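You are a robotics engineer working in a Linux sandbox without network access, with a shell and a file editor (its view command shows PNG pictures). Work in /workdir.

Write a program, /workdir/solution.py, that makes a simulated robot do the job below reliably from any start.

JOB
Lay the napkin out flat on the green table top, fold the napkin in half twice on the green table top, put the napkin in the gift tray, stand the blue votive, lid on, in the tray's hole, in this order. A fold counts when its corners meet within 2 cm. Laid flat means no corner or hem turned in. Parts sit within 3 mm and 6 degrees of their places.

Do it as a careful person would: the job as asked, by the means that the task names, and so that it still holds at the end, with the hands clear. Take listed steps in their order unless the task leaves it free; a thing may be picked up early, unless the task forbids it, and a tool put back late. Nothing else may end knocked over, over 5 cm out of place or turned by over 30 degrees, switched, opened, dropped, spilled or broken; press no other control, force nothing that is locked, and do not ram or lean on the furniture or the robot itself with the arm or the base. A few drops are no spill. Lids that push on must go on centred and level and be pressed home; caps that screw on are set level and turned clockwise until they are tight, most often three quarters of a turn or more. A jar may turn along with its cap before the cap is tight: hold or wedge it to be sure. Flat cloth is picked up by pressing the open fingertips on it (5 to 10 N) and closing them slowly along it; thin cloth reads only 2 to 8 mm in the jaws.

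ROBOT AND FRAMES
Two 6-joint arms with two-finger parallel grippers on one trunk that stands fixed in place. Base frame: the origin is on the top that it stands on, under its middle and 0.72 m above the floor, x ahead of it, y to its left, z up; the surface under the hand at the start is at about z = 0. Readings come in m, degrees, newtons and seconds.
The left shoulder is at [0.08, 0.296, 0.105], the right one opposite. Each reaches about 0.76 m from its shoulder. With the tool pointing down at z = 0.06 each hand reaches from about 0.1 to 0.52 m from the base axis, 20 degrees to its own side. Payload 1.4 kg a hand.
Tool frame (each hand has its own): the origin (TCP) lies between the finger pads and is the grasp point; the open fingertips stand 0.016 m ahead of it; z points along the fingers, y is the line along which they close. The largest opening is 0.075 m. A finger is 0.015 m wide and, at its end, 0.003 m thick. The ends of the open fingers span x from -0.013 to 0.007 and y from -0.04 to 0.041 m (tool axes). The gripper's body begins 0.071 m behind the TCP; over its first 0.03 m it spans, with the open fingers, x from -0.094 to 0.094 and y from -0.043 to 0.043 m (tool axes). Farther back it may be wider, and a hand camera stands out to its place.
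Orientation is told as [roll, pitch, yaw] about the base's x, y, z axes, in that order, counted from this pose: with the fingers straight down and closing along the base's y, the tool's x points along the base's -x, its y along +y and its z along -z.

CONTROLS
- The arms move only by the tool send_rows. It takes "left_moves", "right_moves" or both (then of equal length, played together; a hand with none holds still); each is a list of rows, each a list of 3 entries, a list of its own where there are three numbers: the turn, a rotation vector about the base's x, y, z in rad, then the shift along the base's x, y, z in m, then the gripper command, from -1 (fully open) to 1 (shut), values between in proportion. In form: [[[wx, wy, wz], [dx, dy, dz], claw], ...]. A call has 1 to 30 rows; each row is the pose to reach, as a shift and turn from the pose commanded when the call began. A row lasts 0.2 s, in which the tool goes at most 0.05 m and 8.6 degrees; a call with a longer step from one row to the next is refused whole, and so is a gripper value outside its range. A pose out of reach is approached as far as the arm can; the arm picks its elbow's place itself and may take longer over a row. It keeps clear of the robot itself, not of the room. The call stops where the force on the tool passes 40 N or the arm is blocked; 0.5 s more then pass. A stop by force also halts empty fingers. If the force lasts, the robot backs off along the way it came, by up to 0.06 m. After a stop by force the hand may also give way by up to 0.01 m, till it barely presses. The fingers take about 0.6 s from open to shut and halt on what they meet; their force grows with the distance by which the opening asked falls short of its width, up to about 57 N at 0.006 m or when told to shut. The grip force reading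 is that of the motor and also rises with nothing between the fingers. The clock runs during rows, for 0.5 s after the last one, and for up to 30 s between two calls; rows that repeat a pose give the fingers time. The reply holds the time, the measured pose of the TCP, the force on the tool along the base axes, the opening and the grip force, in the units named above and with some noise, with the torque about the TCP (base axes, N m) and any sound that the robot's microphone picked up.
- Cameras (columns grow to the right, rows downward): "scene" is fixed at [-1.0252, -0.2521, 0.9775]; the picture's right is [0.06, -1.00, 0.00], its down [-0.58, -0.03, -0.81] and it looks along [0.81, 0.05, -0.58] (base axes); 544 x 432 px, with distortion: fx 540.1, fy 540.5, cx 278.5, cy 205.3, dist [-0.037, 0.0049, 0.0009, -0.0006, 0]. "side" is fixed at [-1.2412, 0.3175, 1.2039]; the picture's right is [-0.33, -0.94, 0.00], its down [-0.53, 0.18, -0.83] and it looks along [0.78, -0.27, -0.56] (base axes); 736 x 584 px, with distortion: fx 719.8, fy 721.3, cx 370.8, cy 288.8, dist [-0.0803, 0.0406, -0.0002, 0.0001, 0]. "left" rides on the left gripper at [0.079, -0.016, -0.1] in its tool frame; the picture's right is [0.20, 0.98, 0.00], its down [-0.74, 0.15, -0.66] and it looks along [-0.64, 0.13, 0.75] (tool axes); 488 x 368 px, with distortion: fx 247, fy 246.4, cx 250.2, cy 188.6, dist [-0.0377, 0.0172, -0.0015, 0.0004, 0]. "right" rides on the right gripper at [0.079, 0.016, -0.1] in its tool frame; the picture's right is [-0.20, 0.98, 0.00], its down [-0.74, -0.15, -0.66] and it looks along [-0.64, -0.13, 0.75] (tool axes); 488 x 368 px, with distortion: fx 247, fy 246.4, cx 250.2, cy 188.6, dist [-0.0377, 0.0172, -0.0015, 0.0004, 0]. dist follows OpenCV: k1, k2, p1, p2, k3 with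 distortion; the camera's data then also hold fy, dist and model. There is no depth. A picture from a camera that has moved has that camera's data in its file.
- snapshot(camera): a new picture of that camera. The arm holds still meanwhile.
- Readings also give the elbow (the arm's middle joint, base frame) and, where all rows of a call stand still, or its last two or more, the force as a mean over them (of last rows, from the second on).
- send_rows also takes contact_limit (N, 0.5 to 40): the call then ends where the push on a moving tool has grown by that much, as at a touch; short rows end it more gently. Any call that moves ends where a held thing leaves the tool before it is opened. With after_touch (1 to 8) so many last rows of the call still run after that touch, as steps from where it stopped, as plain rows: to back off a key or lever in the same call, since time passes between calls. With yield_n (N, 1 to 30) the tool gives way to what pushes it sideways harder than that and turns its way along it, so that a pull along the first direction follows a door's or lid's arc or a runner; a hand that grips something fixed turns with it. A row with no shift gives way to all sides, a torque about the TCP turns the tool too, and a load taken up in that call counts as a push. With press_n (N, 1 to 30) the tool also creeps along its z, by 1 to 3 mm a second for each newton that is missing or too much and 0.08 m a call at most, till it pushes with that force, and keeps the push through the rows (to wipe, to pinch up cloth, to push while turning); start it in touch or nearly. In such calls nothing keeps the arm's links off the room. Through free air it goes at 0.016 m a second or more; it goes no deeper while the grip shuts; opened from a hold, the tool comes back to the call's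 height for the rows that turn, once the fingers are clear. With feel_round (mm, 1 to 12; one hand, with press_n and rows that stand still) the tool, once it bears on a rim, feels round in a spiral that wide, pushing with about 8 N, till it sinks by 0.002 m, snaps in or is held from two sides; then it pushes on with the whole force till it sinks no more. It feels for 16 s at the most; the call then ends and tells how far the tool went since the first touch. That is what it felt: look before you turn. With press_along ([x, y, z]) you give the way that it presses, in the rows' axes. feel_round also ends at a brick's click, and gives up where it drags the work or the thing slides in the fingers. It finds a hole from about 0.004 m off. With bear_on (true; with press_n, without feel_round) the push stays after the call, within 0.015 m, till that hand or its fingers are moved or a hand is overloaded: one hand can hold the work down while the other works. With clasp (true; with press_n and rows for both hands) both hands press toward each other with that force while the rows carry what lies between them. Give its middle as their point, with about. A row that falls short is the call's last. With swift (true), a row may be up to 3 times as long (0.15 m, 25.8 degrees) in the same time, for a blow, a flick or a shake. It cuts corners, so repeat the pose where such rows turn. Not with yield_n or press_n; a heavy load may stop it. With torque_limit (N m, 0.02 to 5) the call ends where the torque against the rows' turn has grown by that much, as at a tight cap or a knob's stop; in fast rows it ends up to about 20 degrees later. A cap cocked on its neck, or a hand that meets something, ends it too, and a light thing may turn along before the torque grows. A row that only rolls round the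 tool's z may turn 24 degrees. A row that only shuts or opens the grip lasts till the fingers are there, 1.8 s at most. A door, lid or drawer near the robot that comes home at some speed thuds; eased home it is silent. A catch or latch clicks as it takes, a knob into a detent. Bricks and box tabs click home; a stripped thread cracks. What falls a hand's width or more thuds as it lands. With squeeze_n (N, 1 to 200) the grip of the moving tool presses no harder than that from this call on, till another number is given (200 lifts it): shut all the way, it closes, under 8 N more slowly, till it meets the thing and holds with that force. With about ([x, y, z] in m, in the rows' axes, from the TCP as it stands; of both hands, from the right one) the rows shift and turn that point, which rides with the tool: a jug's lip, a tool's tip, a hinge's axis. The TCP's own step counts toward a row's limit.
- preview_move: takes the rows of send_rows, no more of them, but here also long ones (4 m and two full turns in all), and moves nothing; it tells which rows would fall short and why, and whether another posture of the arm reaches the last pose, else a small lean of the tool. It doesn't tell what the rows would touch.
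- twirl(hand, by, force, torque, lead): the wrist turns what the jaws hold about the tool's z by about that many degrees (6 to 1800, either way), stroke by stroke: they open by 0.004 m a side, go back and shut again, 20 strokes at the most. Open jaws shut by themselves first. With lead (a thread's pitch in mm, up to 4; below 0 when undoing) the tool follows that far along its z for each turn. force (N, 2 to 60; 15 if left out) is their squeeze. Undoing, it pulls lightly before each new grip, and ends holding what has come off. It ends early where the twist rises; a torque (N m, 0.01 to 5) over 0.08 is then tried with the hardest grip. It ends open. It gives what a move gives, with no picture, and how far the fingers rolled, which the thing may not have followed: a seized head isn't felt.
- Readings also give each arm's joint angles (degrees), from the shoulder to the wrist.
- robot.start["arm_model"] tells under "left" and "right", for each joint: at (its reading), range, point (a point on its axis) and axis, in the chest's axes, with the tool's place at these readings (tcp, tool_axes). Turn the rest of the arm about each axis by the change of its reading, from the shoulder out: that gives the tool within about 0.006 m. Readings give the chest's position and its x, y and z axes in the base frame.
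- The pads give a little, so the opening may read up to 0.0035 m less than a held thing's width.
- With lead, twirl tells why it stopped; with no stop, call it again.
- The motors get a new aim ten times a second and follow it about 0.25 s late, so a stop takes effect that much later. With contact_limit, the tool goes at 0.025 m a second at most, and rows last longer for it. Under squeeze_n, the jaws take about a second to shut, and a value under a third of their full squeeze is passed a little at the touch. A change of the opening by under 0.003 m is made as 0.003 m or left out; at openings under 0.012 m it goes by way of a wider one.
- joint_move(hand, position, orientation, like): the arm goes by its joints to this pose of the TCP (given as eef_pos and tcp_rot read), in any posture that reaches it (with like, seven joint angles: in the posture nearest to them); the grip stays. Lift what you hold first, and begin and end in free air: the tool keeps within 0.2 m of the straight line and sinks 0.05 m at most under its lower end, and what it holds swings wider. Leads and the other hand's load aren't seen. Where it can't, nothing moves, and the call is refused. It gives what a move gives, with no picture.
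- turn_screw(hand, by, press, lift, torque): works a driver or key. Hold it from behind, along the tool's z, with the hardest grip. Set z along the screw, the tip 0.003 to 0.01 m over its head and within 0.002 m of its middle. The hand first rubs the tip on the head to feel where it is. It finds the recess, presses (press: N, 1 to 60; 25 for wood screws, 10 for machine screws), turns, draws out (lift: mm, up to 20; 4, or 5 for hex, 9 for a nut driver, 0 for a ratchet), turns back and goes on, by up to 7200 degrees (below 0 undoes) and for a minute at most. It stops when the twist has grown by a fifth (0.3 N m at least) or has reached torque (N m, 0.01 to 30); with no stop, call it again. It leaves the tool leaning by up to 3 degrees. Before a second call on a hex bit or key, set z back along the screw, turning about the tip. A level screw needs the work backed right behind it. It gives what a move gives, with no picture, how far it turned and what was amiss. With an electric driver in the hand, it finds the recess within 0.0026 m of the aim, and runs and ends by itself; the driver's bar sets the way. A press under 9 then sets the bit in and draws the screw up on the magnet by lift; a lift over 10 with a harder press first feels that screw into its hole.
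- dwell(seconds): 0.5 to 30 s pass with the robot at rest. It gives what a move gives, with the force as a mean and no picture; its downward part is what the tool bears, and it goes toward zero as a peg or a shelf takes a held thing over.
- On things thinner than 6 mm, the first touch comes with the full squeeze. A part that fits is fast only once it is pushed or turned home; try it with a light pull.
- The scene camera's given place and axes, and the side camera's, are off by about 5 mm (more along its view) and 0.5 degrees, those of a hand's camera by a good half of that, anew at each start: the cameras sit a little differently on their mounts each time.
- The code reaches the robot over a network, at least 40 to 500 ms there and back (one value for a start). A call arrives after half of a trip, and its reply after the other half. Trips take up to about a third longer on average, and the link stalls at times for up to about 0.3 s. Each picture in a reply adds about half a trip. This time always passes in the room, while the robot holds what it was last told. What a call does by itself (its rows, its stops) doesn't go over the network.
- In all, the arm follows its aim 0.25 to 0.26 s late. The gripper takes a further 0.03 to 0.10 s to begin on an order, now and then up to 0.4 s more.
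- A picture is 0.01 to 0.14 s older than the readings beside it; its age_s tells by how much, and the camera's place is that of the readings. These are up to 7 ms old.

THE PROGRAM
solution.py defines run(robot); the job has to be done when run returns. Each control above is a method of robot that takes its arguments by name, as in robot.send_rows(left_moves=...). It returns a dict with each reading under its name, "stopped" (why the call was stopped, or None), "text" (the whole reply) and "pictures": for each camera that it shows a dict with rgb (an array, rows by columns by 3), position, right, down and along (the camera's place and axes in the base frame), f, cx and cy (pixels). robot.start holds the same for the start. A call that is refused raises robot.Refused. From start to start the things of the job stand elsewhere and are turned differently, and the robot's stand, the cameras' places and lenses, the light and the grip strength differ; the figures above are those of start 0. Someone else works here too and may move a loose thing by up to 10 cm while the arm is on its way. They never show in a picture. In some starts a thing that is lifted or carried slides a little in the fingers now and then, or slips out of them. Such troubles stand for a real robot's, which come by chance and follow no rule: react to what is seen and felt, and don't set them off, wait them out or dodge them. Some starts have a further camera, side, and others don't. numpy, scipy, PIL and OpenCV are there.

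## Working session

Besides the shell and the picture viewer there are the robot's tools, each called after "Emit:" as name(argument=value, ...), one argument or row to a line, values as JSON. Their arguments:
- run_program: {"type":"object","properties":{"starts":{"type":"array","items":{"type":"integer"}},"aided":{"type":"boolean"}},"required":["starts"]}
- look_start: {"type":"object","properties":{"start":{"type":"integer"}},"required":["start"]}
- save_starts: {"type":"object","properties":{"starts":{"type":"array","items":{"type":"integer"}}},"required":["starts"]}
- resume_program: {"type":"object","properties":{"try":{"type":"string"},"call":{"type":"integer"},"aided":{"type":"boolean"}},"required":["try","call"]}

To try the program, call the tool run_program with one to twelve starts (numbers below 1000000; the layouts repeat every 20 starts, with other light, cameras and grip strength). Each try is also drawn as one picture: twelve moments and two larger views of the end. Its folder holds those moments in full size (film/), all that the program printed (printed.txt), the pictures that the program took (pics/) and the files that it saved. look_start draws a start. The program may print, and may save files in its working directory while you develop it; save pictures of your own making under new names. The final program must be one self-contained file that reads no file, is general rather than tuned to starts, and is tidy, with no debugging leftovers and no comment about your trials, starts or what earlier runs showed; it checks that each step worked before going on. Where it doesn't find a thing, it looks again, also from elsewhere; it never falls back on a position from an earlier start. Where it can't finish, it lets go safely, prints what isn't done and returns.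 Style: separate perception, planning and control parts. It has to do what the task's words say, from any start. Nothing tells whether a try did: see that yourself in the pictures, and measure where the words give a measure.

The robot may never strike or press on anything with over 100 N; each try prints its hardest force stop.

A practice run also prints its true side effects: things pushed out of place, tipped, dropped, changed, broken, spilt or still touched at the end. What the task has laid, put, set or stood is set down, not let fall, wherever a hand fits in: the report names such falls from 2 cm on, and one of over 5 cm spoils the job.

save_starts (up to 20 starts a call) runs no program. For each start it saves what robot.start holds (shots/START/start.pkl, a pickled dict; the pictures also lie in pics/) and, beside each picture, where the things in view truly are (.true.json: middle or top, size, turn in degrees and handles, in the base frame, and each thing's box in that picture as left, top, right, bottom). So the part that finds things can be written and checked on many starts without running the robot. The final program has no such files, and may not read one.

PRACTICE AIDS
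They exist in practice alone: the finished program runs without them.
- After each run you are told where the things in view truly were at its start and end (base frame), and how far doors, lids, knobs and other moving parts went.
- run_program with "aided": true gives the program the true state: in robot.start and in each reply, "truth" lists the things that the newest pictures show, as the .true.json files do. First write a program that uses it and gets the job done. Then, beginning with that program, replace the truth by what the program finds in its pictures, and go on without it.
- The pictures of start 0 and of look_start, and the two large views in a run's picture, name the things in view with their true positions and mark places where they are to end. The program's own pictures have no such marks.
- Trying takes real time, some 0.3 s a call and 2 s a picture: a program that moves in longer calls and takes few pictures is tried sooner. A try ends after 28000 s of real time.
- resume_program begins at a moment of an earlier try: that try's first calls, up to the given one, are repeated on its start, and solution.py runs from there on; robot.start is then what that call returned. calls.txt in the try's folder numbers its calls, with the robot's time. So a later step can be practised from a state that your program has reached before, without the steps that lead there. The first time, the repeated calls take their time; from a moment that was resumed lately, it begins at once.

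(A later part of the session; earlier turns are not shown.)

```bash
cd /workdir; ls; wc -l src/*.py lib/*.py; cat /tmp/w/driver.py; cat lib/dev.py
```

```text
data
lib
pics
runs
shots
solution.py
src
start0
view
    99 src/a_head.py
   254 src/b_kin.py
   210 src/c_motion.py
    82 src/d_camera.py
    46 src/e_viewplan.py
   107 src/f_colour.py
   123 src/g_calib.py
    58 src/h_eyes.py
   385 src/i_cloth.py
   181 src/i_things.py
   145 src/j_grip.py
   277 src/k_flatplan.py
   124 src/k_foldplan.py
    40 src/k_partplan.py
   209 src/m_hands.py
   144 src/n_parts.py
   247 src/p_job.py
     2 lib/ab.py
    19 lib/brief.py
    28 lib/cam.py
    18 lib/cv.py
    22 lib/cview.py
    38 lib/dev.py
    22 lib/draw.py
     6 lib/ed.py
   105 lib/exp.py
    32 lib/f2.py
    27 lib/f2b.py
    15 lib/f2c.py
    15 lib/f2d.py
    20 lib/f2one.py
    40 lib/fake.py
    14 lib/fv.py
     7 lib/hs.py
    15 lib/hv.py
     9 lib/last.py
    51 lib/posefit.py
    17 lib/pv.py
    78 lib/rob.py
    14 lib/scn.py
    17 lib/show.py
    44 lib/sv.py
    17 lib/tp.py
    11 lib/tv.py
   207 lib/x.py
  3641 total
import sys; sys.path.insert(0,'/workdir/lib')
from x import *
import traceback
LIMIT=430
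def run(robot):
    J=setup(robot);J.diagnose=False
    def late(*a,**k):
        if J.motion.reply['clock']>LIMIT:raise Unfinished('time')
    wrapm(J,'spread_out',None,late);fails=[0]
    def stuck(r,*a,**k):
        fails[0]=fails[0]+1 if r else 0
        if fails[0]>4:raise Unfinished('stuck')
    wrapm(J.motion,'travel',stuck)
    try: J.do()
    except Unfinished as e: log('UNFINISHED',e)
    except Exception: log(traceback.format_exc())
    fails[0]=-9;J.clear_hands();log('END',J.steps_done,J.clock())
import pickle, glob, numpy as np, builtins, time, copy
for f in sorted(glob.glob('/workdir/src/[a-y]_*.py')): exec(compile(open(f).read(),f,'exec'))
np.set_printoptions(precision=3,suppress=True,linewidth=170)
S0=pickle.load(open('/workdir/shots/0/start.pkl','rb'));MODEL=S0['arm_model']
R=np.radians
def log(*a,**k):
    with open('log.txt','a') as f: builtins.print(*a,file=f,**k)
def slim(r): return {k:v for k,v in r.items() if k not in('pictures','text','arm_model','truth')}
class DevEyes(Eyes):
    """saves every prepared view"""
    def __init__(s,m,start): s.shots=[];s.tag='start';s.truth=start.get('truth');super().__init__(m,start)
    def picture(s,c):
        r=s.motion.robot.snapshot(camera=c);s.truth=r.get('truth');return s._prepare(c,r['pictures'][c])
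    def _prepare(s,c,p):
        v=super()._prepare(c,p)
        rec=dict(cam=c,tag=s.tag,pic=p,truth=s.truth,state=slim(s.motion.reply),place=v.place,axes=v.axes,free=np.packbits(v.free),tint=v.colours.tint)
        with open('shots.pkl','ab') as f: pickle.dump(rec,f)
        v.index=len(s.shots);s.shots.append(1);return v
    def nap(s):
        for t in s.truth or []:
            if t['name']=='napkin':return t
def load_shots(run):
    out=[]
    with open(f'/workdir/runs/{run}/shots.pkl','rb') as f:
        while True:
            try: out.append(pickle.load(f))
            except EOFError: break
    return out[0] if isinstance(out[0],list) else out
def view_of(s):
    v=View(s['pic'])
    if 'place' in s:
        v.place,v.axes=s['place'],s['axes'];v.free=np.unpackbits(s['free'])[:v.free.size].reshape(v.free.shape)>0
    v.colours=Colours(v,s.get('tint'));return v
def truth_of(s,name='napkin'):
    for t in s['truth'] or []:
        if t['name']==name and 'centre' in t:return t
def say(m,h,tag=''):
    L=m.reply;log(tag,h,L['clock'],'aim',m.aim(h)[0],'tip',m.tip(h)[0],'F',L[h+'_force'],'open',L[h+'_opening'],L[h+'_gripper_force'],(L['stopped'] or '')[:70])
```

```bash
cd /workdir; cat src/p_job.py; cat lib/exp.py
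```

```text
class Job:
    """The steps of the job, each checked by looking. `to_do` lists what is not done yet."""

    PATIENCE, TRIES = 6500, 4        # seconds for getting the napkin right; tries of any other step
    SPREADS = 0.017, 0.0185          # the most that corners may be seen apart after each fold

    def __init__(self, motion, eyes):
        self.motion, self.eyes = motion, eyes
        self.hands, self.parts = Hands(motion, eyes), Parts(motion, eyes)
        self.tray = self.votive = self.lid = None
        self.steps_done = 0

    STEPS = ("lay the napkin out flat", "fold it in half", "fold it in half again", "put it in the tray",
             "put the lid on the votive", "stand the votive in the tray's hole")

    def do(self):
        napkin = self.survey_anew()
        while napkin:
            napkin = self.fold_into_tray(self.lay_out(napkin))
        self.put_lid_on()
        self.stand_votive()

    def done(self, count):
        self.steps_done = count
        print(f"{self.motion.reply['clock']:.0f} s, done: {self.STEPS[count - 1]}")

    def clear_hands(self):
        """Lowers whatever is still held till it bears on something, lets go and takes the hands away."""
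        motion = self.motion
        shut = [h for h in HANDS if motion.opening[h] == 0]
        if shut:
            motion.go({h: Move(at_height(motion.aim(h)[0], 0.01)) for h in shut}, contact_limit=8, slack=0.06)
            motion.go({h: Move(opening=FULL_OPENING) for h in shut}, least_rows=3)
        for hand in HANDS:
            self.hands.park(hand)

    def survey(self, region):
        """Looks at the napkin, which is expected in that region, until its whole outline has been seen."""
        middle = region[:, 1].mean()
        napkin = ClothMap([0.2, middle], (0.26, 0.38), self.eyes.open_table)
        targets = {h: region[SIGN[h] * (region[:, 1] - middle) > -0.03] for h in HANDS}
        for count in range(4):
            for view in self.eyes.look(targets):
                napkin.add(view)
            rim = napkin.unseen_rim()
            if napkin.area < 0.004:
                targets = {h: disc_points([0.2, middle + SIGN[h] * (0.1 + 0.08 * count)], 0.22) for h in HANDS}
            elif len(rim) < 60:
                break
            else:
                targets = {self.parts.nearest_hand(np.median(rim, axis=0)): rim[::len(rim) // 24]}
        if napkin.area < 0.004:
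            raise Unfinished("the napkin was not found")
        return napkin

    def survey_anew(self):
        """Looks at the napkin where the scene camera sees it, or else between the arms."""
        points = self.parts.see("scene").napkin_points(0.02)
        return self.survey(disc_points(np.median(points, axis=0) if len(points) > 60 else [0.2, 0.0], 0.17))

    def spread_out(self, napkin, tried, spread=None, streak=None):
        """One round of spreading, with the given spread or streak if the arms can make it.
        Returns the napkin as it then lies, and the holds that are not worth trying next."""
        self.steps_done = 0
        if self.motion.reply["clock"] > self.PATIENCE:
            raise Unfinished("the napkin would not come right")
        arms = self.motion.arms
        if spread and spread.plan(arms) < 0.1:
            spread, tried = None, []
        spread = spread or not streak and best_spread(napkin, arms, tried)
        if spread and any(spread.gathers):
            for gather in filter(None, spread.gathers):
                self.hands.gather(gather, napkin)
                napkin = None
            napkin = self.survey(disc_points([0.2, 0.0], 0.2))
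            spread = spread.after_gathers(napkin, arms)
        streak = None if spread else streak or best_streak(napkin, arms, tried)
        if not spread and not streak:
            raise Unfinished("the napkin is out of reach")
        if spread and self.hands.spread(spread, napkin):
            napkin = self.survey(spread.region())
            if spread.lay.turned:
                return self.lay_back(napkin, tried)
            return napkin, [*filter(spread.repeats, tried), spread.lay.places(min(spread.widest, SIDE))]
        if streak and self.hands.streak(*streak, napkin):
            return self.survey(disc_points([0.22, 0.0], 0.2)), []
        return self.survey_anew(), tried + [[hold.point for hold in spread.holds] if spread else [streak[1].place]]

    def lay_back(self, napkin, tried):
        """Spreads a napkin that has been turned over by the end that has come to lie near."""
        napkin = self.smooth(napkin, [f for f in napkin.near_end().flaws() if f.vertex[0] < napkin.points[:, 0].min() + 0.05])
        corners = napkin.near_end().square_corners()[::-3]
        if min(corner.score for corner in corners) < 0.08 or np.linalg.norm(corners[0].point - corners[1].point) < 0.24:
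            return napkin, []
        return self.spread_out(napkin, tried, edge_spread(corners, NEAR_LAY))

    def smooth(self, napkin, flaws):
        """Wipes the flawed corners; returns the napkin as it then lies."""
        wipes = [wipe for wipe in (Wipe(flaw, self.motion.arms) for flaw in flaws[:2] if flaw.depth < 0.035) if wipe.hand]
        for wipe in wipes:
            self.hands.wipe(wipe, napkin)
        return self.survey(napkin.region()) if wipes else napkin

    def lay_out(self, napkin):
        tried = []
        while not napkin.lies_neat(0):
            napkin, tried = self.spread_out(napkin, tried)
            if napkin.nearly_flat:
                napkin = self.smooth(napkin, napkin.flaws())
        self.done(1)
        return napkin

    def fold_into_tray(self, napkin):
        """Folds the flat napkin twice and puts it in the tray. A step is tried again while the napkin lies as before it.
        If one goes wrong, the napkin is opened again and returned as it then lies."""
        stripes = napkin.stripe_way()
        for folds, plan in enumerate((first_fold, second_fold)):
            for count in range(self.TRIES):
                fold = plan(napkin, 0.006 * count)
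                napkin = self.survey(fold.region()) if self.hands.fold(fold, napkin) else self.survey_anew()
                if not napkin.lies_neat(folds):
                    break
            if not self.corners_meet(napkin, folds + 1, stripes):
                return self.open_up(napkin, stripes)
            self.done(folds + 2)
        for _ in range(self.TRIES):
            if self.put_in_tray(napkin):
                return self.done(4)
            napkin = self.take_back()
            if not napkin.lies_neat(2):
                return napkin
        return self.open_up(napkin, stripes)

    def corners_meet(self, napkin, folds, stripes):
        """Judges a fold by its outline, and from close by at each place where corners are to meet."""
        if not napkin.lies_neat(folds):
            return False
        box, places = napkin.quadrangle(), {"right": 1, "left": 2} if folds == 1 else {"right": 1}
        views = self.eyes.look({h: disc_points(box[index], 0.045) for h, index in places.items()}, lowest=0.06, sharp=1300)
        return all(napkin.open_corner(index, stripes, view).spread < self.SPREADS[folds - 1] for index, view in zip(places.values(), views))

    def open_up(self, napkin, stripes):
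        """Takes a badly folded napkin by the corners of its top layer, which the folds leave on its far side, to the right."""
        if napkin.area < 0.4 * SIDE ** 2 and napkin.rectangle()[1] > 0.75:
            return self.spread_out(napkin, [], streak=easiest_pinch(self.motion.arms, top_hold(napkin.open_corner(1, stripes), 0)))[0]
        for _ in range(2):
            if 0.4 < napkin.area / SIDE ** 2 < 0.66 and napkin.rectangle()[1] > 0.82:
                holds = [top_hold(napkin.open_corner(1 + side, stripes), side) for side in (0, 1)]
                napkin = self.spread_out(napkin, [], spread=Spread(holds, SIDE, 1.0, [FAR_LAY], True))[0]
        return napkin

    def find_tray(self):
        self.tray, view = self.parts.search("tray", lambda view: view.tray(), 0.15, self.tray)
        return view

    def see_tray(self, view):
        self.tray = view.tray(self.tray) or view.tray() or self.tray
        return self.tray

    def tray_unless_moved(self, before):
        """The tray where the hand's camera saw it, unless the scene camera shows it elsewhere than `before`."""
        view = self.parts.see("scene")
        now = before and (view.tray(before) or view.tray())
        if now and np.linalg.norm(now.place - before.place) > 0.02:
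            self.tray = Pose(self.tray.place + at_height(now.place - before.place, 0.0), now.axes)
        return self.tray

    def put_in_tray(self, napkin):
        """Returns whether the napkin is then seen in the tray."""
        self.find_tray()
        from_afar = self.parts.see("scene").tray(self.tray)
        self.hands.park("left")
        delivery = Delivery(self.motion.arms["right"], napkin.quadrangle())
        self.hands.deliver("right", delivery, napkin, self.tray, lambda: self.tray_unless_moved(from_afar))
        return self.find_tray().holds_napkin(self.tray)

    def take_back(self):
        """Draws the napkin out of the tray, if it is there, and returns it as it then lies."""
        for _ in range(self.TRIES):
            pinch = Delivery.retake(self.tray, self.find_tray().napkin_points(0.013))
            if not pinch or self.hands.streak("right", pinch, None):
                break
        return self.survey_anew()

    def move_part(self, shape, pose, fin_yaw, target, clear, hover, force, home):
        """Takes the lid or the votive and seats it at the place that `target` tells, from a picture or from memory.
        Returns whether it has been let go there."""
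        parts, hand = self.parts, self.parts.nearest_hand(pose.place)
        cost, q = part_grip(self.motion.arms[hand], shape, pose, fin_yaw)
        held = parts.take(hand, shape, pose, q) if np.isfinite(cost) else None
        if held is None:
            return False
        for _ in range(3):
            if parts.carry(hand, shape, held, target(None), clear):
                held, place = parts.lower(hand, shape, held, target, [hover, hover])
                if place is not None and parts.seat(hand, held, place, force, home):
                    parts.let_go(hand, shape)
                    return True
            if not parts.holds(hand, shape):
                break
        parts.set_back(hand, shape, held, pose.place)
        return False

    def lid_seat(self, view):
        found = view and (view.round_thing_near(VOTIVE, self.votive) or view.round_thing(VOTIVE))
        self.votive = found or self.votive
        return self.votive.place + UP * LID_SEAT if found or not view else None

    def hole_floor(self, view):
        hole = view and view.hole(self.see_tray(view))
        return (hole.place if hole else self.tray.at(HOLE_MIDDLE)) + UP * (TRAY_FLOOR - HOLE_MIDDLE[2])

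    def put_lid_on(self):
        parts = self.parts
        for _ in range(self.TRIES):
            self.votive = parts.search("votive", lambda view: view.round_thing(VOTIVE), 0.03, self.votive)[0]
            self.lid, view = parts.search("lid", lambda view: view.round_thing(LID), 0.03, self.lid)
            if self.move_part(LID, self.lid, view.fin_yaw(self.lid), self.lid_seat, 0.088, 0.02, 10, -0.002):
                shut = parts.see(parts.nearest_hand(self.votive.place)).round_thing_near(SHUT_VOTIVE, self.votive)
                if shut:
                    self.votive = shut
                    return self.done(5)
        raise Unfinished("the lid would not go on")

    def stand_votive(self):
        parts = self.parts
        for _ in range(self.TRIES):
            self.find_tray()
            self.votive = parts.search("votive", lambda view: view.round_thing(SHUT_VOTIVE), 0.03, self.votive)[0]
            if self.move_part(SHUT_VOTIVE, self.votive, None, self.hole_floor, 0.058, 0.036, 6, 0.005):
                view = parts.see(parts.nearest_hand(self.tray.place))
                place = self.hole_floor(None)
                standing = view.round_thing_near(SHUT_VOTIVE, Pose(place))
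                if standing and np.linalg.norm(standing.place - place) < 0.01:
                    return self.done(6)
        raise Unfinished("the votive would not go into the hole")


def run(robot):
    motion = Motion(robot, robot.start["arm_model"])
    job = Job(motion, Eyes(motion, robot.start))
    try:
        job.do()
    except (Unfinished, robot.Refused) as trouble:
        print(f"Giving up: {trouble}. Not done: {'; '.join(job.STEPS[job.steps_done:])}.")
    finally:
        job.clear_hands()
"""development wrappers: logging of every step"""
from dev import *
import dev
L,Rr=HANDS
class Spy:
    def __init__(s,rb): s.rb=rb;s.start=rb.start;s.Refused=rb.Refused;s.n=0
    def __getattr__(s,k):
        f=getattr(s.rb,k)
        def g(**o):
            r=f(**o);s.n+=1
            st=r.get('stopped');short=[l for l in r.get('text','').split('\n') if 'short' in l or 'keep' in l or 'sound' in l.lower()]
            if (st and 'contact_limit' not in o) or short: log('   !',k,r.get('clock'),(st or '')[:160],[x[:200] for x in short])
            return r
        return g
def wrapm(obj,name,after,before=None):
    f=getattr(obj,name)
    def g(*a,**k):
        if before:before(*a,**k)
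        r=f(*a,**k)
        if after:after(r,*a,**k)
        return r
    setattr(obj,name,g)
def mm(x):return (1000*np.asarray(x)).round().astype(int).tolist()
def spread_of(P): return round(1000*cdist(P[:,:2],P[:,:2]).max())
def fold_gaps(P):
    d=np.linalg.norm(P[:,:2]-np.roll(P,-1,0)[:,:2],axis=1);return mm(d[::2] if d[::2].sum()<d[1::2].sum() else d[1::2])
def setup(robot,resume=None):
    st=robot.start;spy=Spy(robot);m=Motion(spy,MODEL)
    if st['clock']>0:
        K=pickle.load(open(f'/workdir/runs/{resume}/calib.pkl','rb'))
        for h in HANDS:
            o=m.reply[h+'_opening'];m.opening[h]=0 if o<.012 else o
        e=DevEyes.__new__(DevEyes);e.motion=m;e.shots=[];e.tag='';e.truth=st.get('truth');e.tints,room,e.calibration=K
        e.cameras=e.calibration.cameras;e.room=Room(room.table_back,[a.chain.foot for a in m.arms.values()])
        for h,a in e.calibration.arms.items():m.arms[h].offset,m.arms[h].base,m.arms[h].room=a.offset,a.base,e.room
        e.calibration.arms=m.arms
    else: e=DevEyes(m,st)
    J=Job(m,e);H=J.hands;P=J.parts;n=[0];clock=lambda:f"t{m.reply['clock']:.0f} #{spy.n}";K={};J.K=K;J.clock=clock
    def tr(r,c):
        for t in e.truth or []:
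            if 'centre' in t:K[t['name'][-3:]]=t
    wrapm(e,'picture',tr)
    def pre(*a,**k): e.tag=f's{n[0]}';n[0]+=1
    def sv(M,*a,**k):
        pickle.dump((e.tints,e.room,e.calibration),open('calib.pkl','wb'));T=K.get('kin');cs=M.corners();out=[]
        for c in cs:
            t='-'
            if T:
                Q=np.array(T['own_corners']);G=c.eye+(Q-c.eye)*((c.eye[2]-.001)/(c.eye[2]-Q[:,2:]));d=np.linalg.norm(G[:,:2]-c.point,axis=1)
                if d.min()<.012:t=int(d.argmin())
            if c.score>.2 or t!='-':out.append(f"{c.score:.2f}{'W' if c.hem else 'O'}{c.hemmed_side}:{t}")
        box=M.quadrangle()
        log('SURVEY',e.tag,clock(),'views',len(M.views),'area %.2f'%(M.area/SIDE**2),mm(np.linalg.norm(box-np.roll(box,-1,0),axis=1)),T and T['lies_open'],*out)
        if T:Q=np.array(T['own_corners']);log('    true',mm(Q),mm(np.linalg.norm(Q-np.roll(Q,-1,0),axis=1)),spread_of(Q))
        e.tag='close'
    wrapm(J,'survey',sv,pre)
    def pl(r,ps,*a):
        for h,p in ps.items():log('   pinch',h[0],clock(),mm(p.place),'lean %.0f yaw %.0f'%(np.degrees(np.arcsin(p.axes[2,0])),np.degrees(yaw_of(p.axes))),'tip',mm(m.tip(h)[0]),m.reply[h+'_opening'],'tilt',tilt(h),'OK' if r else 'FAIL')
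    wrapm(H,'pinch',lambda r,ps,*a,**k:pl(r,ps))
    def tilt(h):return round(float(np.degrees(np.arcsin(m.tip(h)[1][2,1]))),1)
    def td(r,ps):
        for h,p in ps.items():log('   down',h[0],'miss',(1000*(m.tip(h)[0]-tip_over(p.place,.006,p.axes))).round(1).tolist(),'lead',mm(m.aim(h)[0]-tip_over(p.place,.006,p.axes))[:2],'tilt',tilt(h))
    wrapm(H,'touch_down',td)
    def la0(h,p,*a):p.was=p.place.copy()
    wrapm(H,'look_again',lambda r,h,p,*a:(r or log('   moved',h),p.stripes is None or log('   snap',h[0],(1000*(p.place-p.was)).round(1))),la0);wrapm(H,'hover',lambda r,ps:r or log('   no hover'))
    def sp(s,*a):
        log('SPREAD',''.join('C' if x.corner else 'p' for x in s.holds),'promise %.2f whole %d trail %.0f cost %.2f'%(s.promise,s.whole,s.lay.trail+s.lay.turned,s.carry.cost),
            [mm(x.point) for x in s.holds],'askew',[round(np.degrees(wrap(yaw_of(s.carry.take[h].axes)+np.pi/2-x.line,np.pi))) for h,x in zip(s.lay.hands,s.holds)])
    wrapm(H,'spread',lambda r,*a:r or log(' spread FAILED',clock()),sp)
    def top(r,stages,**k):
        if k.get('rest')==5 and J.diagnose:
            e.tag='hang'+str(n[0]-1);e.picture('scene');e.tag='close';T=K.get('kin');T and log('   hang',mm(T['own_corners']),'gap',mm(H.gap()),m.reply['left_opening'],m.reply['right_opening'])
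    J.diagnose=True;wrapm(H,'through',top)
    def pr(r,moves,force,**k):
        for h in moves:
            if 'squeeze_n' in k and not H.holds_cloth(h):
                log('   EMPTY',h,'tilt',tilt(h),mm(m.tip(h)[0]),m.reply[h+'_opening'],m.reply[h+'_force'])
                if J.diagnose:e.tag='empty';e.picture(h);e.tag='close'
    wrapm(H,'press',pr)
    wrapm(H,'gather',lambda r,g,*a:log('GATHER',g.hand,mm(g.start.place),mm(g.shift),clock()))
    wrapm(H,'wipe',lambda r,w,*a:log('WIPE',w.hand,mm(w.start.place),mm(w.stroke),'lean %.0f'%np.degrees(np.arcsin(w.start.axes[2,0])),clock()))
    wrapm(J,'smooth',None,lambda M,f:f and log('FLAWS',[(mm(x.vertex),mm(x.depth)) for x in f]))
    wrapm(H,'streak',lambda r,*a:log(' streak done',r,clock()),lambda h,*a:log('STREAK',h))
    wrapm(H,'fold',lambda r,*a:log(' fold done',r,clock()),lambda *a:log('FOLD',clock()))
    wrapm(H,'deliver',lambda r,*a:log(' deliver done',r,clock()),lambda *a:log('DELIVER',clock()))
    wrapm(H,'through',lambda r,st,**k:r or 'contact_limit' in k or log('   through failed',m.reply['left_opening'],m.reply['right_opening'],mm(m.tip(L)[0]),mm(m.tip(Rr)[0])))
    def gl(r,goals,*a,**k):
        if r and 'contact_limit' not in k:log('   go:',r[:60],{h[0]:mm(m.aim(h)[0]) for h in goals})
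        if k.get('contact_limit')==7:log('   stretch',bool(r),mm(m.tip(L)[0]-m.tip(Rr)[0]),m.reply['left_force'],m.reply['right_force'])
    wrapm(m,'go',gl);wrapm(m,'travel',lambda r,h,*a,**k:r and log('   travel:',list(h),r[:60]))
    def st(tag,r=None):log('  ',tag,clock(),r,'tip',mm(m.tip(Rr)[0]),m.reply['right_opening'],*[f"{k} {mm(K[k]['centre'])} {K[k].get('tilt')}" for k in('lid','dle') if k in K])
    wrapm(P,'search',lambda r,name,*a:st('found '+name,mm(r[0].place)),lambda name,*a:setattr(e,'tag','find'+name[0]))
    wrapm(P,'take',lambda r,*a:st('took',r and mm(r.place)),lambda *a:setattr(e,'tag','take'))
    wrapm(P,'carry',lambda r,*a:r or st('carry failed'))
    wrapm(P,'lower',lambda r,*a:st('lowered',(mm(r[0].place),None if r[1] is None else mm(r[1]))),lambda *a:setattr(e,'tag','lower'))
    wrapm(P,'seat',lambda r,h,held,place,*a:st('seated',(r,mm(P.height(h,held)-place[2]))),lambda *a:setattr(e,'tag','seat'))
    wrapm(P,'set_back',lambda r,*a:st('set back'))
    def dn(r,count):
        T=K.get('kin');Q=T and np.array(T['own_corners'])
        log('DONE',count,clock(),*([T['lies_open'],'gaps',fold_gaps(Q),'spread',spread_of(Q),mm(Q)] if T else []))
    wrapm(J,'done',dn)
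    def pit(r,*a):
        T=K.get('kin');log(' in tray',r,clock(),*([spread_of(np.array(T['own_corners'])),mm(T['own_corners'])] if T else []))
    wrapm(J,'put_in_tray',pit)
    return J
```

```bash
cd /workdir; cat src/m_hands.py src/k_foldplan.py
```

```text
class Hands:
    """What the hands do with cloth."""

    RELEASE_PRESS, SQUEEZE = 3, 52
    THINNEST, TIGHT = 0.0004, 0.0045       # openings: with any cloth, and with all layers clamped

    def __init__(self, motion, eyes):
        self.motion, self.eyes = motion, eyes

    def park(self, hand, aside=0.12, roll=0.0):
        """Takes the hand out of the other one's way, to that far outside its own foot."""
        motion, arm = self.motion, self.motion.arms[hand]
        point = at_height(arm.chain.foot + [0.15, SIGN[hand] * aside], 0.15)
        motion.travel({hand: arm.reach(point, arm.easy_axes(point, arm.facing(point) + roll)[None])[0][0]}, FULL_OPENING)

    def holds_cloth(self, *hands):
        return all(self.THINNEST < self.motion.reading(h, "opening") < 0.02 for h in hands)

    def through(self, stages, **options):
        """Takes both hands through the stages; returns whether they got there with the cloth."""
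        stopped = self.motion.go({h: [stage[h] for stage in stages] for h in HANDS}, slack=0.06, **options)
        if stopped == "fell short":
            stopped = self.motion.go(stages[-1], slack=0.06)
        return not stopped and self.holds_cloth(*HANDS)

    def press(self, moves, force, speed=0.18, least_rows=3, **options):
        """Sets the fingers on the table just below them and plays the moves, keeping up their push."""
        motion = self.motion
        paths = motion.plan(moves, speed, least_rows)[0]
        motion.play({h: [(motion.aimed_joints(h), motion.opening[h])] * 5 + path for h, path in paths.items()},
                    rest=1, press_n=force, press_along=[0, 0, -1], **options)

    def hover(self, pinches):
        """Brings the open hands above their pinches."""
        postures, neighbour = {}, None
        for hand, pinch in pinches.items():
            arm = self.motion.arms[hand]
            q, reached = arm.reach(at_height(pinch.place, 0.004), pinch.axes[None])
            postures[hand], miss = arm.follow(at_height(pinch.place, 0.07), pinch.axes, q[0], neighbour)
            neighbour = arm.balls(postures[hand])
            if not reached[0] or miss > 0.02:
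                return False
        return not self.motion.travel(postures, FULL_OPENING, floor=0.06)

    def look_again(self, hand, pinch, napkin):
        """Aims the pinch anew from close by. Returns whether the cloth is still where it was."""
        view = self.eyes.picture(hand)
        close = ClothView(view, pinch.place, 0.11, self.eyes.open_table)
        if pinch.stripes is not None:
            pinch.place = close.stripe_start(pinch.place, pinch.stripes)
        if pinch.corner:
            offsets = [c.point - pinch.corner.point for c in close.corners() if c.score > 0.6 * pinch.corner.score]
            offset = min(offsets, key=np.linalg.norm, default=np.ones(2))
            if np.linalg.norm(offset) < 0.012:
                pinch.place = pinch.place + offset
                return True
        return not (napkin and napkin.has_moved(view))

    def come_down(self, pinches, napkin):
        """Brings the open fingers down onto the cloth, unless it no longer lies as the map shows it."""
        return self.hover(pinches) and all(self.look_again(h, p, napkin) for h, p in pinches.items()) and self.touch_down(pinches)

    def touch_down(self, pinches):
        motion = self.motion
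        above = {h: Move(tip_over(p.place, 0.018, p.axes), p.axes, p.opening) for h, p in pinches.items()}
        return not (motion.go(above, speed=0.12, least_rows=2, rest=1) or
                    motion.go({h: motion.leading(h, tip_over(p.place, 0.006, p.axes), p.axes) for h, p in pinches.items()}, least_rows=2))

    def pinch(self, pinches, napkin=None, tries=3):
        """Pinches up the cloth; returns whether all the hands hold it. A hand that comes up empty tries again."""
        motion = self.motion
        down = self.come_down(pinches, napkin)
        for tries_left in reversed(range(tries)):
            if not down:
                break
            self.press({h: [Move(motion.aim(h)[0] + at_height(p.gather, 0.0) * share, opening=p.opening * (1 - share))
                            for share in (0.5, 1.0)] for h, p in pinches.items()},
                       max(p.press for p in pinches.values()), squeeze_n=self.SQUEEZE)
            pinches = {h: p.bolder() for h, p in pinches.items() if not self.holds_cloth(h)}
            if not pinches:
                return True
            if tries_left:
                motion.go({h: Move(motion.aim(h)[0] + UP * 0.018, opening=0.02) for h in pinches}, least_rows=3)
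                down = self.touch_down(pinches)
        return False

    def unpinch(self, pinches, wider=0.014):
        """Undoes pinches on the table, the fingers wiping the cloth back to where they took it from."""
        motion = self.motion
        moves = {}
        for hand, pinch in pinches.items():
            start, wipe = motion.aim(hand)[0], at_height(pinch.gather, 0.0) * (1 + wider / pinch.opening)
            moves[hand] = [Move(motion.arms[hand].off_foot(start - wipe * share), opening=(pinch.opening + wider) * share)
                           for share in (0.4, 0.7, 1.0)]
        self.press(moves, self.RELEASE_PRESS)

    def put_down(self, pinches):
        """Lowers whatever the hands hold to the table and lets go."""
        motion = self.motion
        shut = {h: p for h, p in pinches.items() if motion.opening[h] < 0.02}
        aims = {h: motion.aim(h) for h in shut}
        if any(point[2] > 0.02 for point, _ in aims.values()):
            middle = np.mean([point for point, _ in aims.values()], axis=0)
            shift = np.array([np.clip(middle[0] - middle[2], 0.14, 0.28) - middle[0], 0.0])
            motion.go({h: Move.easy(motion.arms[h], at_height(point[:2] + shift, 0.012), yaw_of(axes)) for h, (point, axes) in aims.items()},
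                      slack=0.06)
            motion.go({h: Move(opening=Hold.OPENING) for h in shut}, least_rows=3)
        elif shut:
            self.unpinch(shut, wider=0.004)

    def draw_out(self, hand):
        """Hangs the cloth from the one hand that holds it, draws it across the middle of the table and lets go."""
        motion, arm, (point, axes) = self.motion, self.motion.arms[hand], self.motion.aim(hand)
        way, roll = [at_height(point, max(point[2], 0.12))], yaw_of(axes) - arm.facing(point)
        if abs(point[1]) > abs(arm.chain.foot[1]):
            way.append(at_height(arm.chain.foot + [0.23, 0.0], 0.32))
        way += [[0.22, SIGN[hand] * y, z] for y, z in ((-0.14, 0.4), (0.0, 0.2), (0.13, 0.04), (0.17, 0.012))]
        if motion.go({hand: [Move.easy(arm, place, roll + arm.facing(place)) for place in way]}, speed=0.22, slack=0.06):
            return False
        return not motion.go({hand: Move(opening=Hold.OPENING)}, least_rows=3)

    def streak(self, hand, pinch, napkin):
        """Draws the cloth out from one pinch."""
        self.park(OTHER[hand])
        done = self.pinch({hand: pinch}, napkin) and self.draw_out(hand)
        self.put_down({hand: pinch})
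        return done

    def spread(self, spread, napkin):
        """Hangs the cloth from two pinches, draws it taut and lays it down. If a hand loses it, the other draws it out."""
        if self.pinch(spread.carry.take, napkin):
            hang = Hang(spread, self.motion.arms, {h: self.motion.aim(h) for h in HANDS})
            if self.hang_up(hang) and self.lay_down(hang):
                self.unpinch(hang.releases())
                return True
            for hand in HANDS:
                if self.holds_cloth(hand) and not self.holds_cloth(OTHER[hand]) and self.motion.aim(hand)[0][2] > 0.06:
                    self.park(OTHER[hand])
                    self.draw_out(hand)
        self.put_down(spread.carry.take)
        return False

    def wipe(self, wipe, napkin):
        hand = wipe.hand
        self.park(OTHER[hand])
        if self.come_down({hand: wipe.start}, napkin):
            self.press({hand: wipe.moves(*self.motion.aim(hand))}, self.RELEASE_PRESS, least_rows=1)

    def gather(self, gather, napkin):
        hand = gather.hand
        self.park(OTHER[hand])
        if self.come_down({hand: gather.start}, napkin):
            self.press({hand: gather.moves(self.motion.aim(hand)[0])}, self.RELEASE_PRESS, least_rows=1)
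            self.motion.go({hand: Move(self.motion.aim(hand)[0] + UP * 0.05)})

    def gap(self):
        return float(np.linalg.norm((self.motion.tip("left")[0] - self.motion.tip("right")[0])[:2]))

    def hang_up(self, hang):
        """Lifts the cloth and draws it taut; returns whether it hangs so."""
        if not self.through(hang.lift(), speed=0.2):
            return False
        self.through([hang.stretched()], contact_limit=7)
        hang.gap = np.clip(self.gap() - 0.003, hang.gap, hang.widest)
        return self.holds_cloth(*HANDS)

    def lay_down(self, hang):
        """Shakes the cloth out, lets it come to rest and lays it down."""
        stages, speeds = zip(*hang.lay())
        return (self.through(hang.shake() + [hang.ready()], speed=[0.5] * 6 + [0.15], rest=5)
                and self.through(stages, speed=speeds))

    def pinch_in_turn(self, fold, napkin):
        """For pinches too close for two upright hands: the left hand goes first and stays tilted out of the way."""
        motion, tilted = self.motion, Abreast(fold.centre, fold.line, 0.0, -2, 42, fold.inward).axes("left")
        self.park("right", aside=-0.02, roll=1.6)
        if not self.pinch({"left": fold.pinches["left"]}, napkin, tries=1):
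            return False
        place = motion.aim("left")[0]
        if motion.reading("left", "opening") > self.TIGHT:        # a flat-topped loop props the jaws open; tilted loosely, it collapses
            motion.go({"left": [Move(at_height(place, 0.006), opening=0.013), Move(at_height(place, 0.011), tilted)]}, least_rows=2)
            motion.go({"left": Move(opening=0.0)}, least_rows=2)
        else:
            motion.go({"left": [Move(at_height(place, 0.007)), Move(at_height(place, 0.014), tilted)]})
        return self.holds_cloth("left") and self.pinch({"right": fold.pinches["right"]}, tries=1)

    def fold(self, fold, napkin):
        """Makes the fold; returns whether the cloth was held till it lay on the table."""
        motion = self.motion
        if self.pinch_in_turn(fold, napkin) if fold.inward else self.pinch(fold.pinches, napkin, tries=1):
            lift, lay = ([{h: stage.move(h, fold.gap) for h in HANDS} for stage in stages] for stages in (fold.lift, fold.lay))
            if self.through(lift, speed=0.13, rest=2) and self.through(lay, speed=fold.FLICK_SPEEDS):
                back = at_height(-heading(fold.trail), 0.0)
                motion.go({h: Move(motion.aim(h)[0] + 0.012 * back, opening=0.025) for h in HANDS}, least_rows=4)
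                motion.go({h: [Move(motion.aim(h)[0] + 0.025 * back + UP * z) for z in (0.003, 0.06)] for h in HANDS}, speed=0.1)
                return True
        self.put_down(fold.pinches)
        return False

    def deliver(self, hand, delivery, napkin, tray, find_tray):
        """Draws the folded napkin into the tray, which `find_tray` finds again on the way."""
        motion = self.motion
        if self.pinch({hand: delivery.pinch}, napkin) and not motion.go({hand: delivery.approach(tray)}, speed=0.12, rest=1):
            tray = find_tray()
            if self.holds_cloth(hand) and not motion.go({hand: delivery.entry(tray)}, speed=0.12):
                self.unpinch({hand: delivery.release(tray)}, wider=0.0)
                return True
        self.put_down({hand: delivery.pinch})
        return False
class Abreast:
    """Both hands on a line through `centre`, the left one ahead in the direction `line`, each closing across it.
    They lean `apart` (left, right), and `tilt` (left, right) makes the fingers point to the right of the line.
    With their cameras turned `inward`, hands that differ in tilt can be close together without leaning apart."""

    def __init__(self, centre, line, z, apart=0.0, tilt=0.0, inward=False):
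        self.centre, self.line, self.z, self.inward = np.array(centre), line, z, inward
        self.apart, self.tilt = (dict(zip(HANDS, np.radians(np.broadcast_to(x, 2)))) for x in (apart, tilt))

    def axes(self, hand):
        along = at_height(heading(self.line), 0.0)
        yaw = self.line - np.pi * ((hand == "left") != self.inward)
        return turn(-self.tilt[hand] * along) @ turn(SIGN[hand] * self.apart[hand] * np.cross(UP, along)) @ tool_axes(yaw)

    def move(self, hand, gap):
        return Move(at_height(self.centre + SIGN[hand] * gap / 2 * heading(self.line), self.z), self.axes(hand))


class Fold:
    """A fold made from the middle: both hands pinch the cloth on the line of the fold and lift it till its two halves
    hang side by side (`lift`), then draw it down onto the table (`lay`). The half on the trailing side ends on top."""

    FLICK = (0.02, 0.172), (0.144, 0.168), (0.214, 0.168), (0.123, 0.082), (0.06, 0.035), (0.022, 0.026), (0.0, 0.013)
    FLICK_SPEEDS = [0.69] * 4 + [0.15] * 2

    def __init__(self, places, openings, stripes, apart, stretch, inward=False):
        self.centre, self.line = (places["left"] + places["right"]) / 2, bearing(places["left"] - places["right"])
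        self.gap, self.inward = np.linalg.norm(places["left"] - places["right"]) + stretch + 0.001, inward
        stand = Abreast(self.centre, self.line, 0.0, apart, 0.0, inward)
        stripes = stripes if abs(stripes @ heading(self.line)) < 0.5 else None
        self.pinches = {h: Pinch(places[h], stand.axes(h), opening, SIGN[h] * stretch * heading(self.line), None, stripes)
                        for h, opening in zip(HANDS, openings)}
        self.lift, self.lay, self.trail = [], [], 0.0

    def landing(self, end, trail, apart, tilts):
        """The stages from where the cloth hangs free to where the fold lies at `end`. The halves' ends curl outward when
        they leave the table and would land turned under, so a flick swings them out along `trail` as they come down."""
        self.trail = trail
        return [Abreast(end + run * heading(trail), trail + np.pi / 2, z, lean, tilt, self.inward)
                for (run, z), lean, tilt in zip(self.FLICK, apart, tilts)]

    def region(self):
        """Points all over where the folded napkin will lie."""
        end, half = self.lay[-1], (self.gap / 2 + 0.03) * heading(self.lay[-1].line)
        return np.array([at_height(end.centre + share * half + run * heading(self.trail), 0.0)
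                         for share in np.linspace(-1, 1, 5) for run in (-0.02, 0.07, 0.16)])


def first_fold(napkin, wider):
    """For the flat napkin, with pinches that much wider than the least. The strip is laid with its open side away from the robot."""
    corners, places = napkin.quadrangle(), {}
    for hand, near, far in (("right", *corners[:2]), ("left", *corners[:1:-1])):
        hidden = SIDE - np.linalg.norm(near - far)       # in ripples; the larger ones lie in the near half
        places[hand] = far + unit(near - far) * (SIDE / 2 - 0.1 * hidden - 0.4 * min(hidden, 0.007))
    across = unit(places["left"] - places["right"])
    fold = Fold({h: places[h] - SIGN[h] * 0.018 * across for h in HANDS}, [0.032 + wider] * 2, napkin.stripe_way(), 7, 0.007)
    top, *fold.lay = fold.landing(np.array([0.138, 0.0]), 0.0, (14, 14, 14, 12, 9, 7, 4), (10, 25, 38, 18, 5, 3, -2))
    fold.lift = [Abreast(fold.centre, fold.line, z, apart, tilt) for z, apart, tilt in ((0.1, 10, 0), (0.172, 14, 12))] + [top]
    return fold


def second_fold(napkin, wider):
    """For the strip. The left hand takes its open side, and the fold is laid toward the left, its open corner toward the tray."""
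    corners = napkin.quadrangle()
    along = unit(corners[3] - corners[0])       # the first fold's own line, which is to come to lie on itself
    middle, across = corners.mean(0), left_of(along)
    near, far = (crossing(middle, across, a, b - a) for a, b in (corners[::3], corners[1:3]))
    fold = Fold({"left": far + 0.025 * across, "right": near - 0.016 * across}, (0.052 + wider, 0.032 + wider),
                napkin.stripe_way(), (-4, 0), 0.0, inward=True)
    top, *fold.lay = fold.landing(np.array([0.19, 0.1]), np.radians(-87), [0] * 7,
                                  [(34, -5)] * 3 + [(37, -3)] * 2 + [(40, 0), (42, 0)])
    fold.lift = [Abreast(fold.centre, fold.line, z, (-2, 0), tilt, True) for z, tilt in ((0.09, (37, -3)), (0.17, (33, -7)))] + [top]
    return fold


class Delivery:
    """The folded napkin's way into the tray. One hand pinches all layers at the open corner, so that the corners stay together,
    and draws it diagonal first, so low that the rest trails. The finger next to the corner stands still in pinching and letting go."""

    OPENING, INSET, PRESS = FULL_OPENING, 0.024, 16
    AHEAD = SIDE / 8 ** 0.5 - INSET        # of the napkin's middle

    def __init__(self, arm, corners):
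        self.arm, way = arm, unit(unit(corners[1] - corners[0]) + unit(corners[1] - corners[2]))
        gather = way * self.OPENING / 2
        self.pinch = Pinch(corners[1] - self.INSET * way - gather, tool_axes(bearing(way) + np.pi / 2), self.OPENING, gather,
                           press=self.PRESS)

    def _move(self, xy, z, way):
        outreach = np.linalg.norm(xy - self.arm.chain.foot)
        lean = heading(self.arm.facing(xy)) * 2.4 * max(outreach - 0.42, 0.0)
        return Move(at_height(xy, z), tool_axes(bearing(way) + np.pi / 2, lean))

    @staticmethod
    def _end(tray):
        """Where the pinch is to end, and the direction of the compartment's diagonal toward the robot."""
        ahead = -tray.axes[:2, 0]
        way = unit(ahead - left_of(ahead))
        return tray.at(BED_MIDDLE)[:2] + Delivery.AHEAD * way, way

    def approach(self, tray):
        """Along the table, round the arm's foot, to just before the tray."""
        start, foot = self.pinch.place + self.pinch.gather, self.arm.chain.foot
        return [Move(at_height(start, 0.035)), self._move(start + [0.025, -0.05], 0.04, heading(np.radians(-60))),
                self._move(foot + [0.225, 0.08], 0.04, heading(np.radians(-80))), self._move(foot + [0.23, -0.1], 0.04, heading(np.radians(-85)))]

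    def entry(self, tray):
        """Up over the tray's far corner and along the diagonal; down while going back, which lays the drooping tips outward."""
        end, way = self._end(tray)
        corner = end - 0.22 * way
        before = corner - 0.1 * heading(bearing(way) + np.radians(53))
        return [self._move(before, 0.065, corner - before), self._move(corner, 0.068, heading(bearing(way) + np.radians(25)))] + [
            self._move(end - run * way, z, way) for run, z in ((0.15, 0.066), (0.06, 0.052), (-0.024, 0.046), (-0.024, 0.034), (0.0, 0.015))]

    @staticmethod
    def retake(tray, points):
        """A pinch for drawing the napkin out of the tray again by its open corner; None if those points of it lie elsewhere."""
        points = points[np.all(np.abs(((points - tray.place) @ tray.axes - BED_MIDDLE)[:, :2]) < BED_SIZE / 2 - 0.05, axis=1), :2]
        way = Delivery._end(tray)[1]
        return Pinch(points[np.argmax(points @ way)], tool_axes(bearing(way) + np.pi / 2), Hold.OPENING, -0.005 * way) if len(points) > 100 else None

    def release(self, tray):
        end, way = self._end(tray)
        return Pinch(end, None, self.OPENING, way * self.OPENING / 2)
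```

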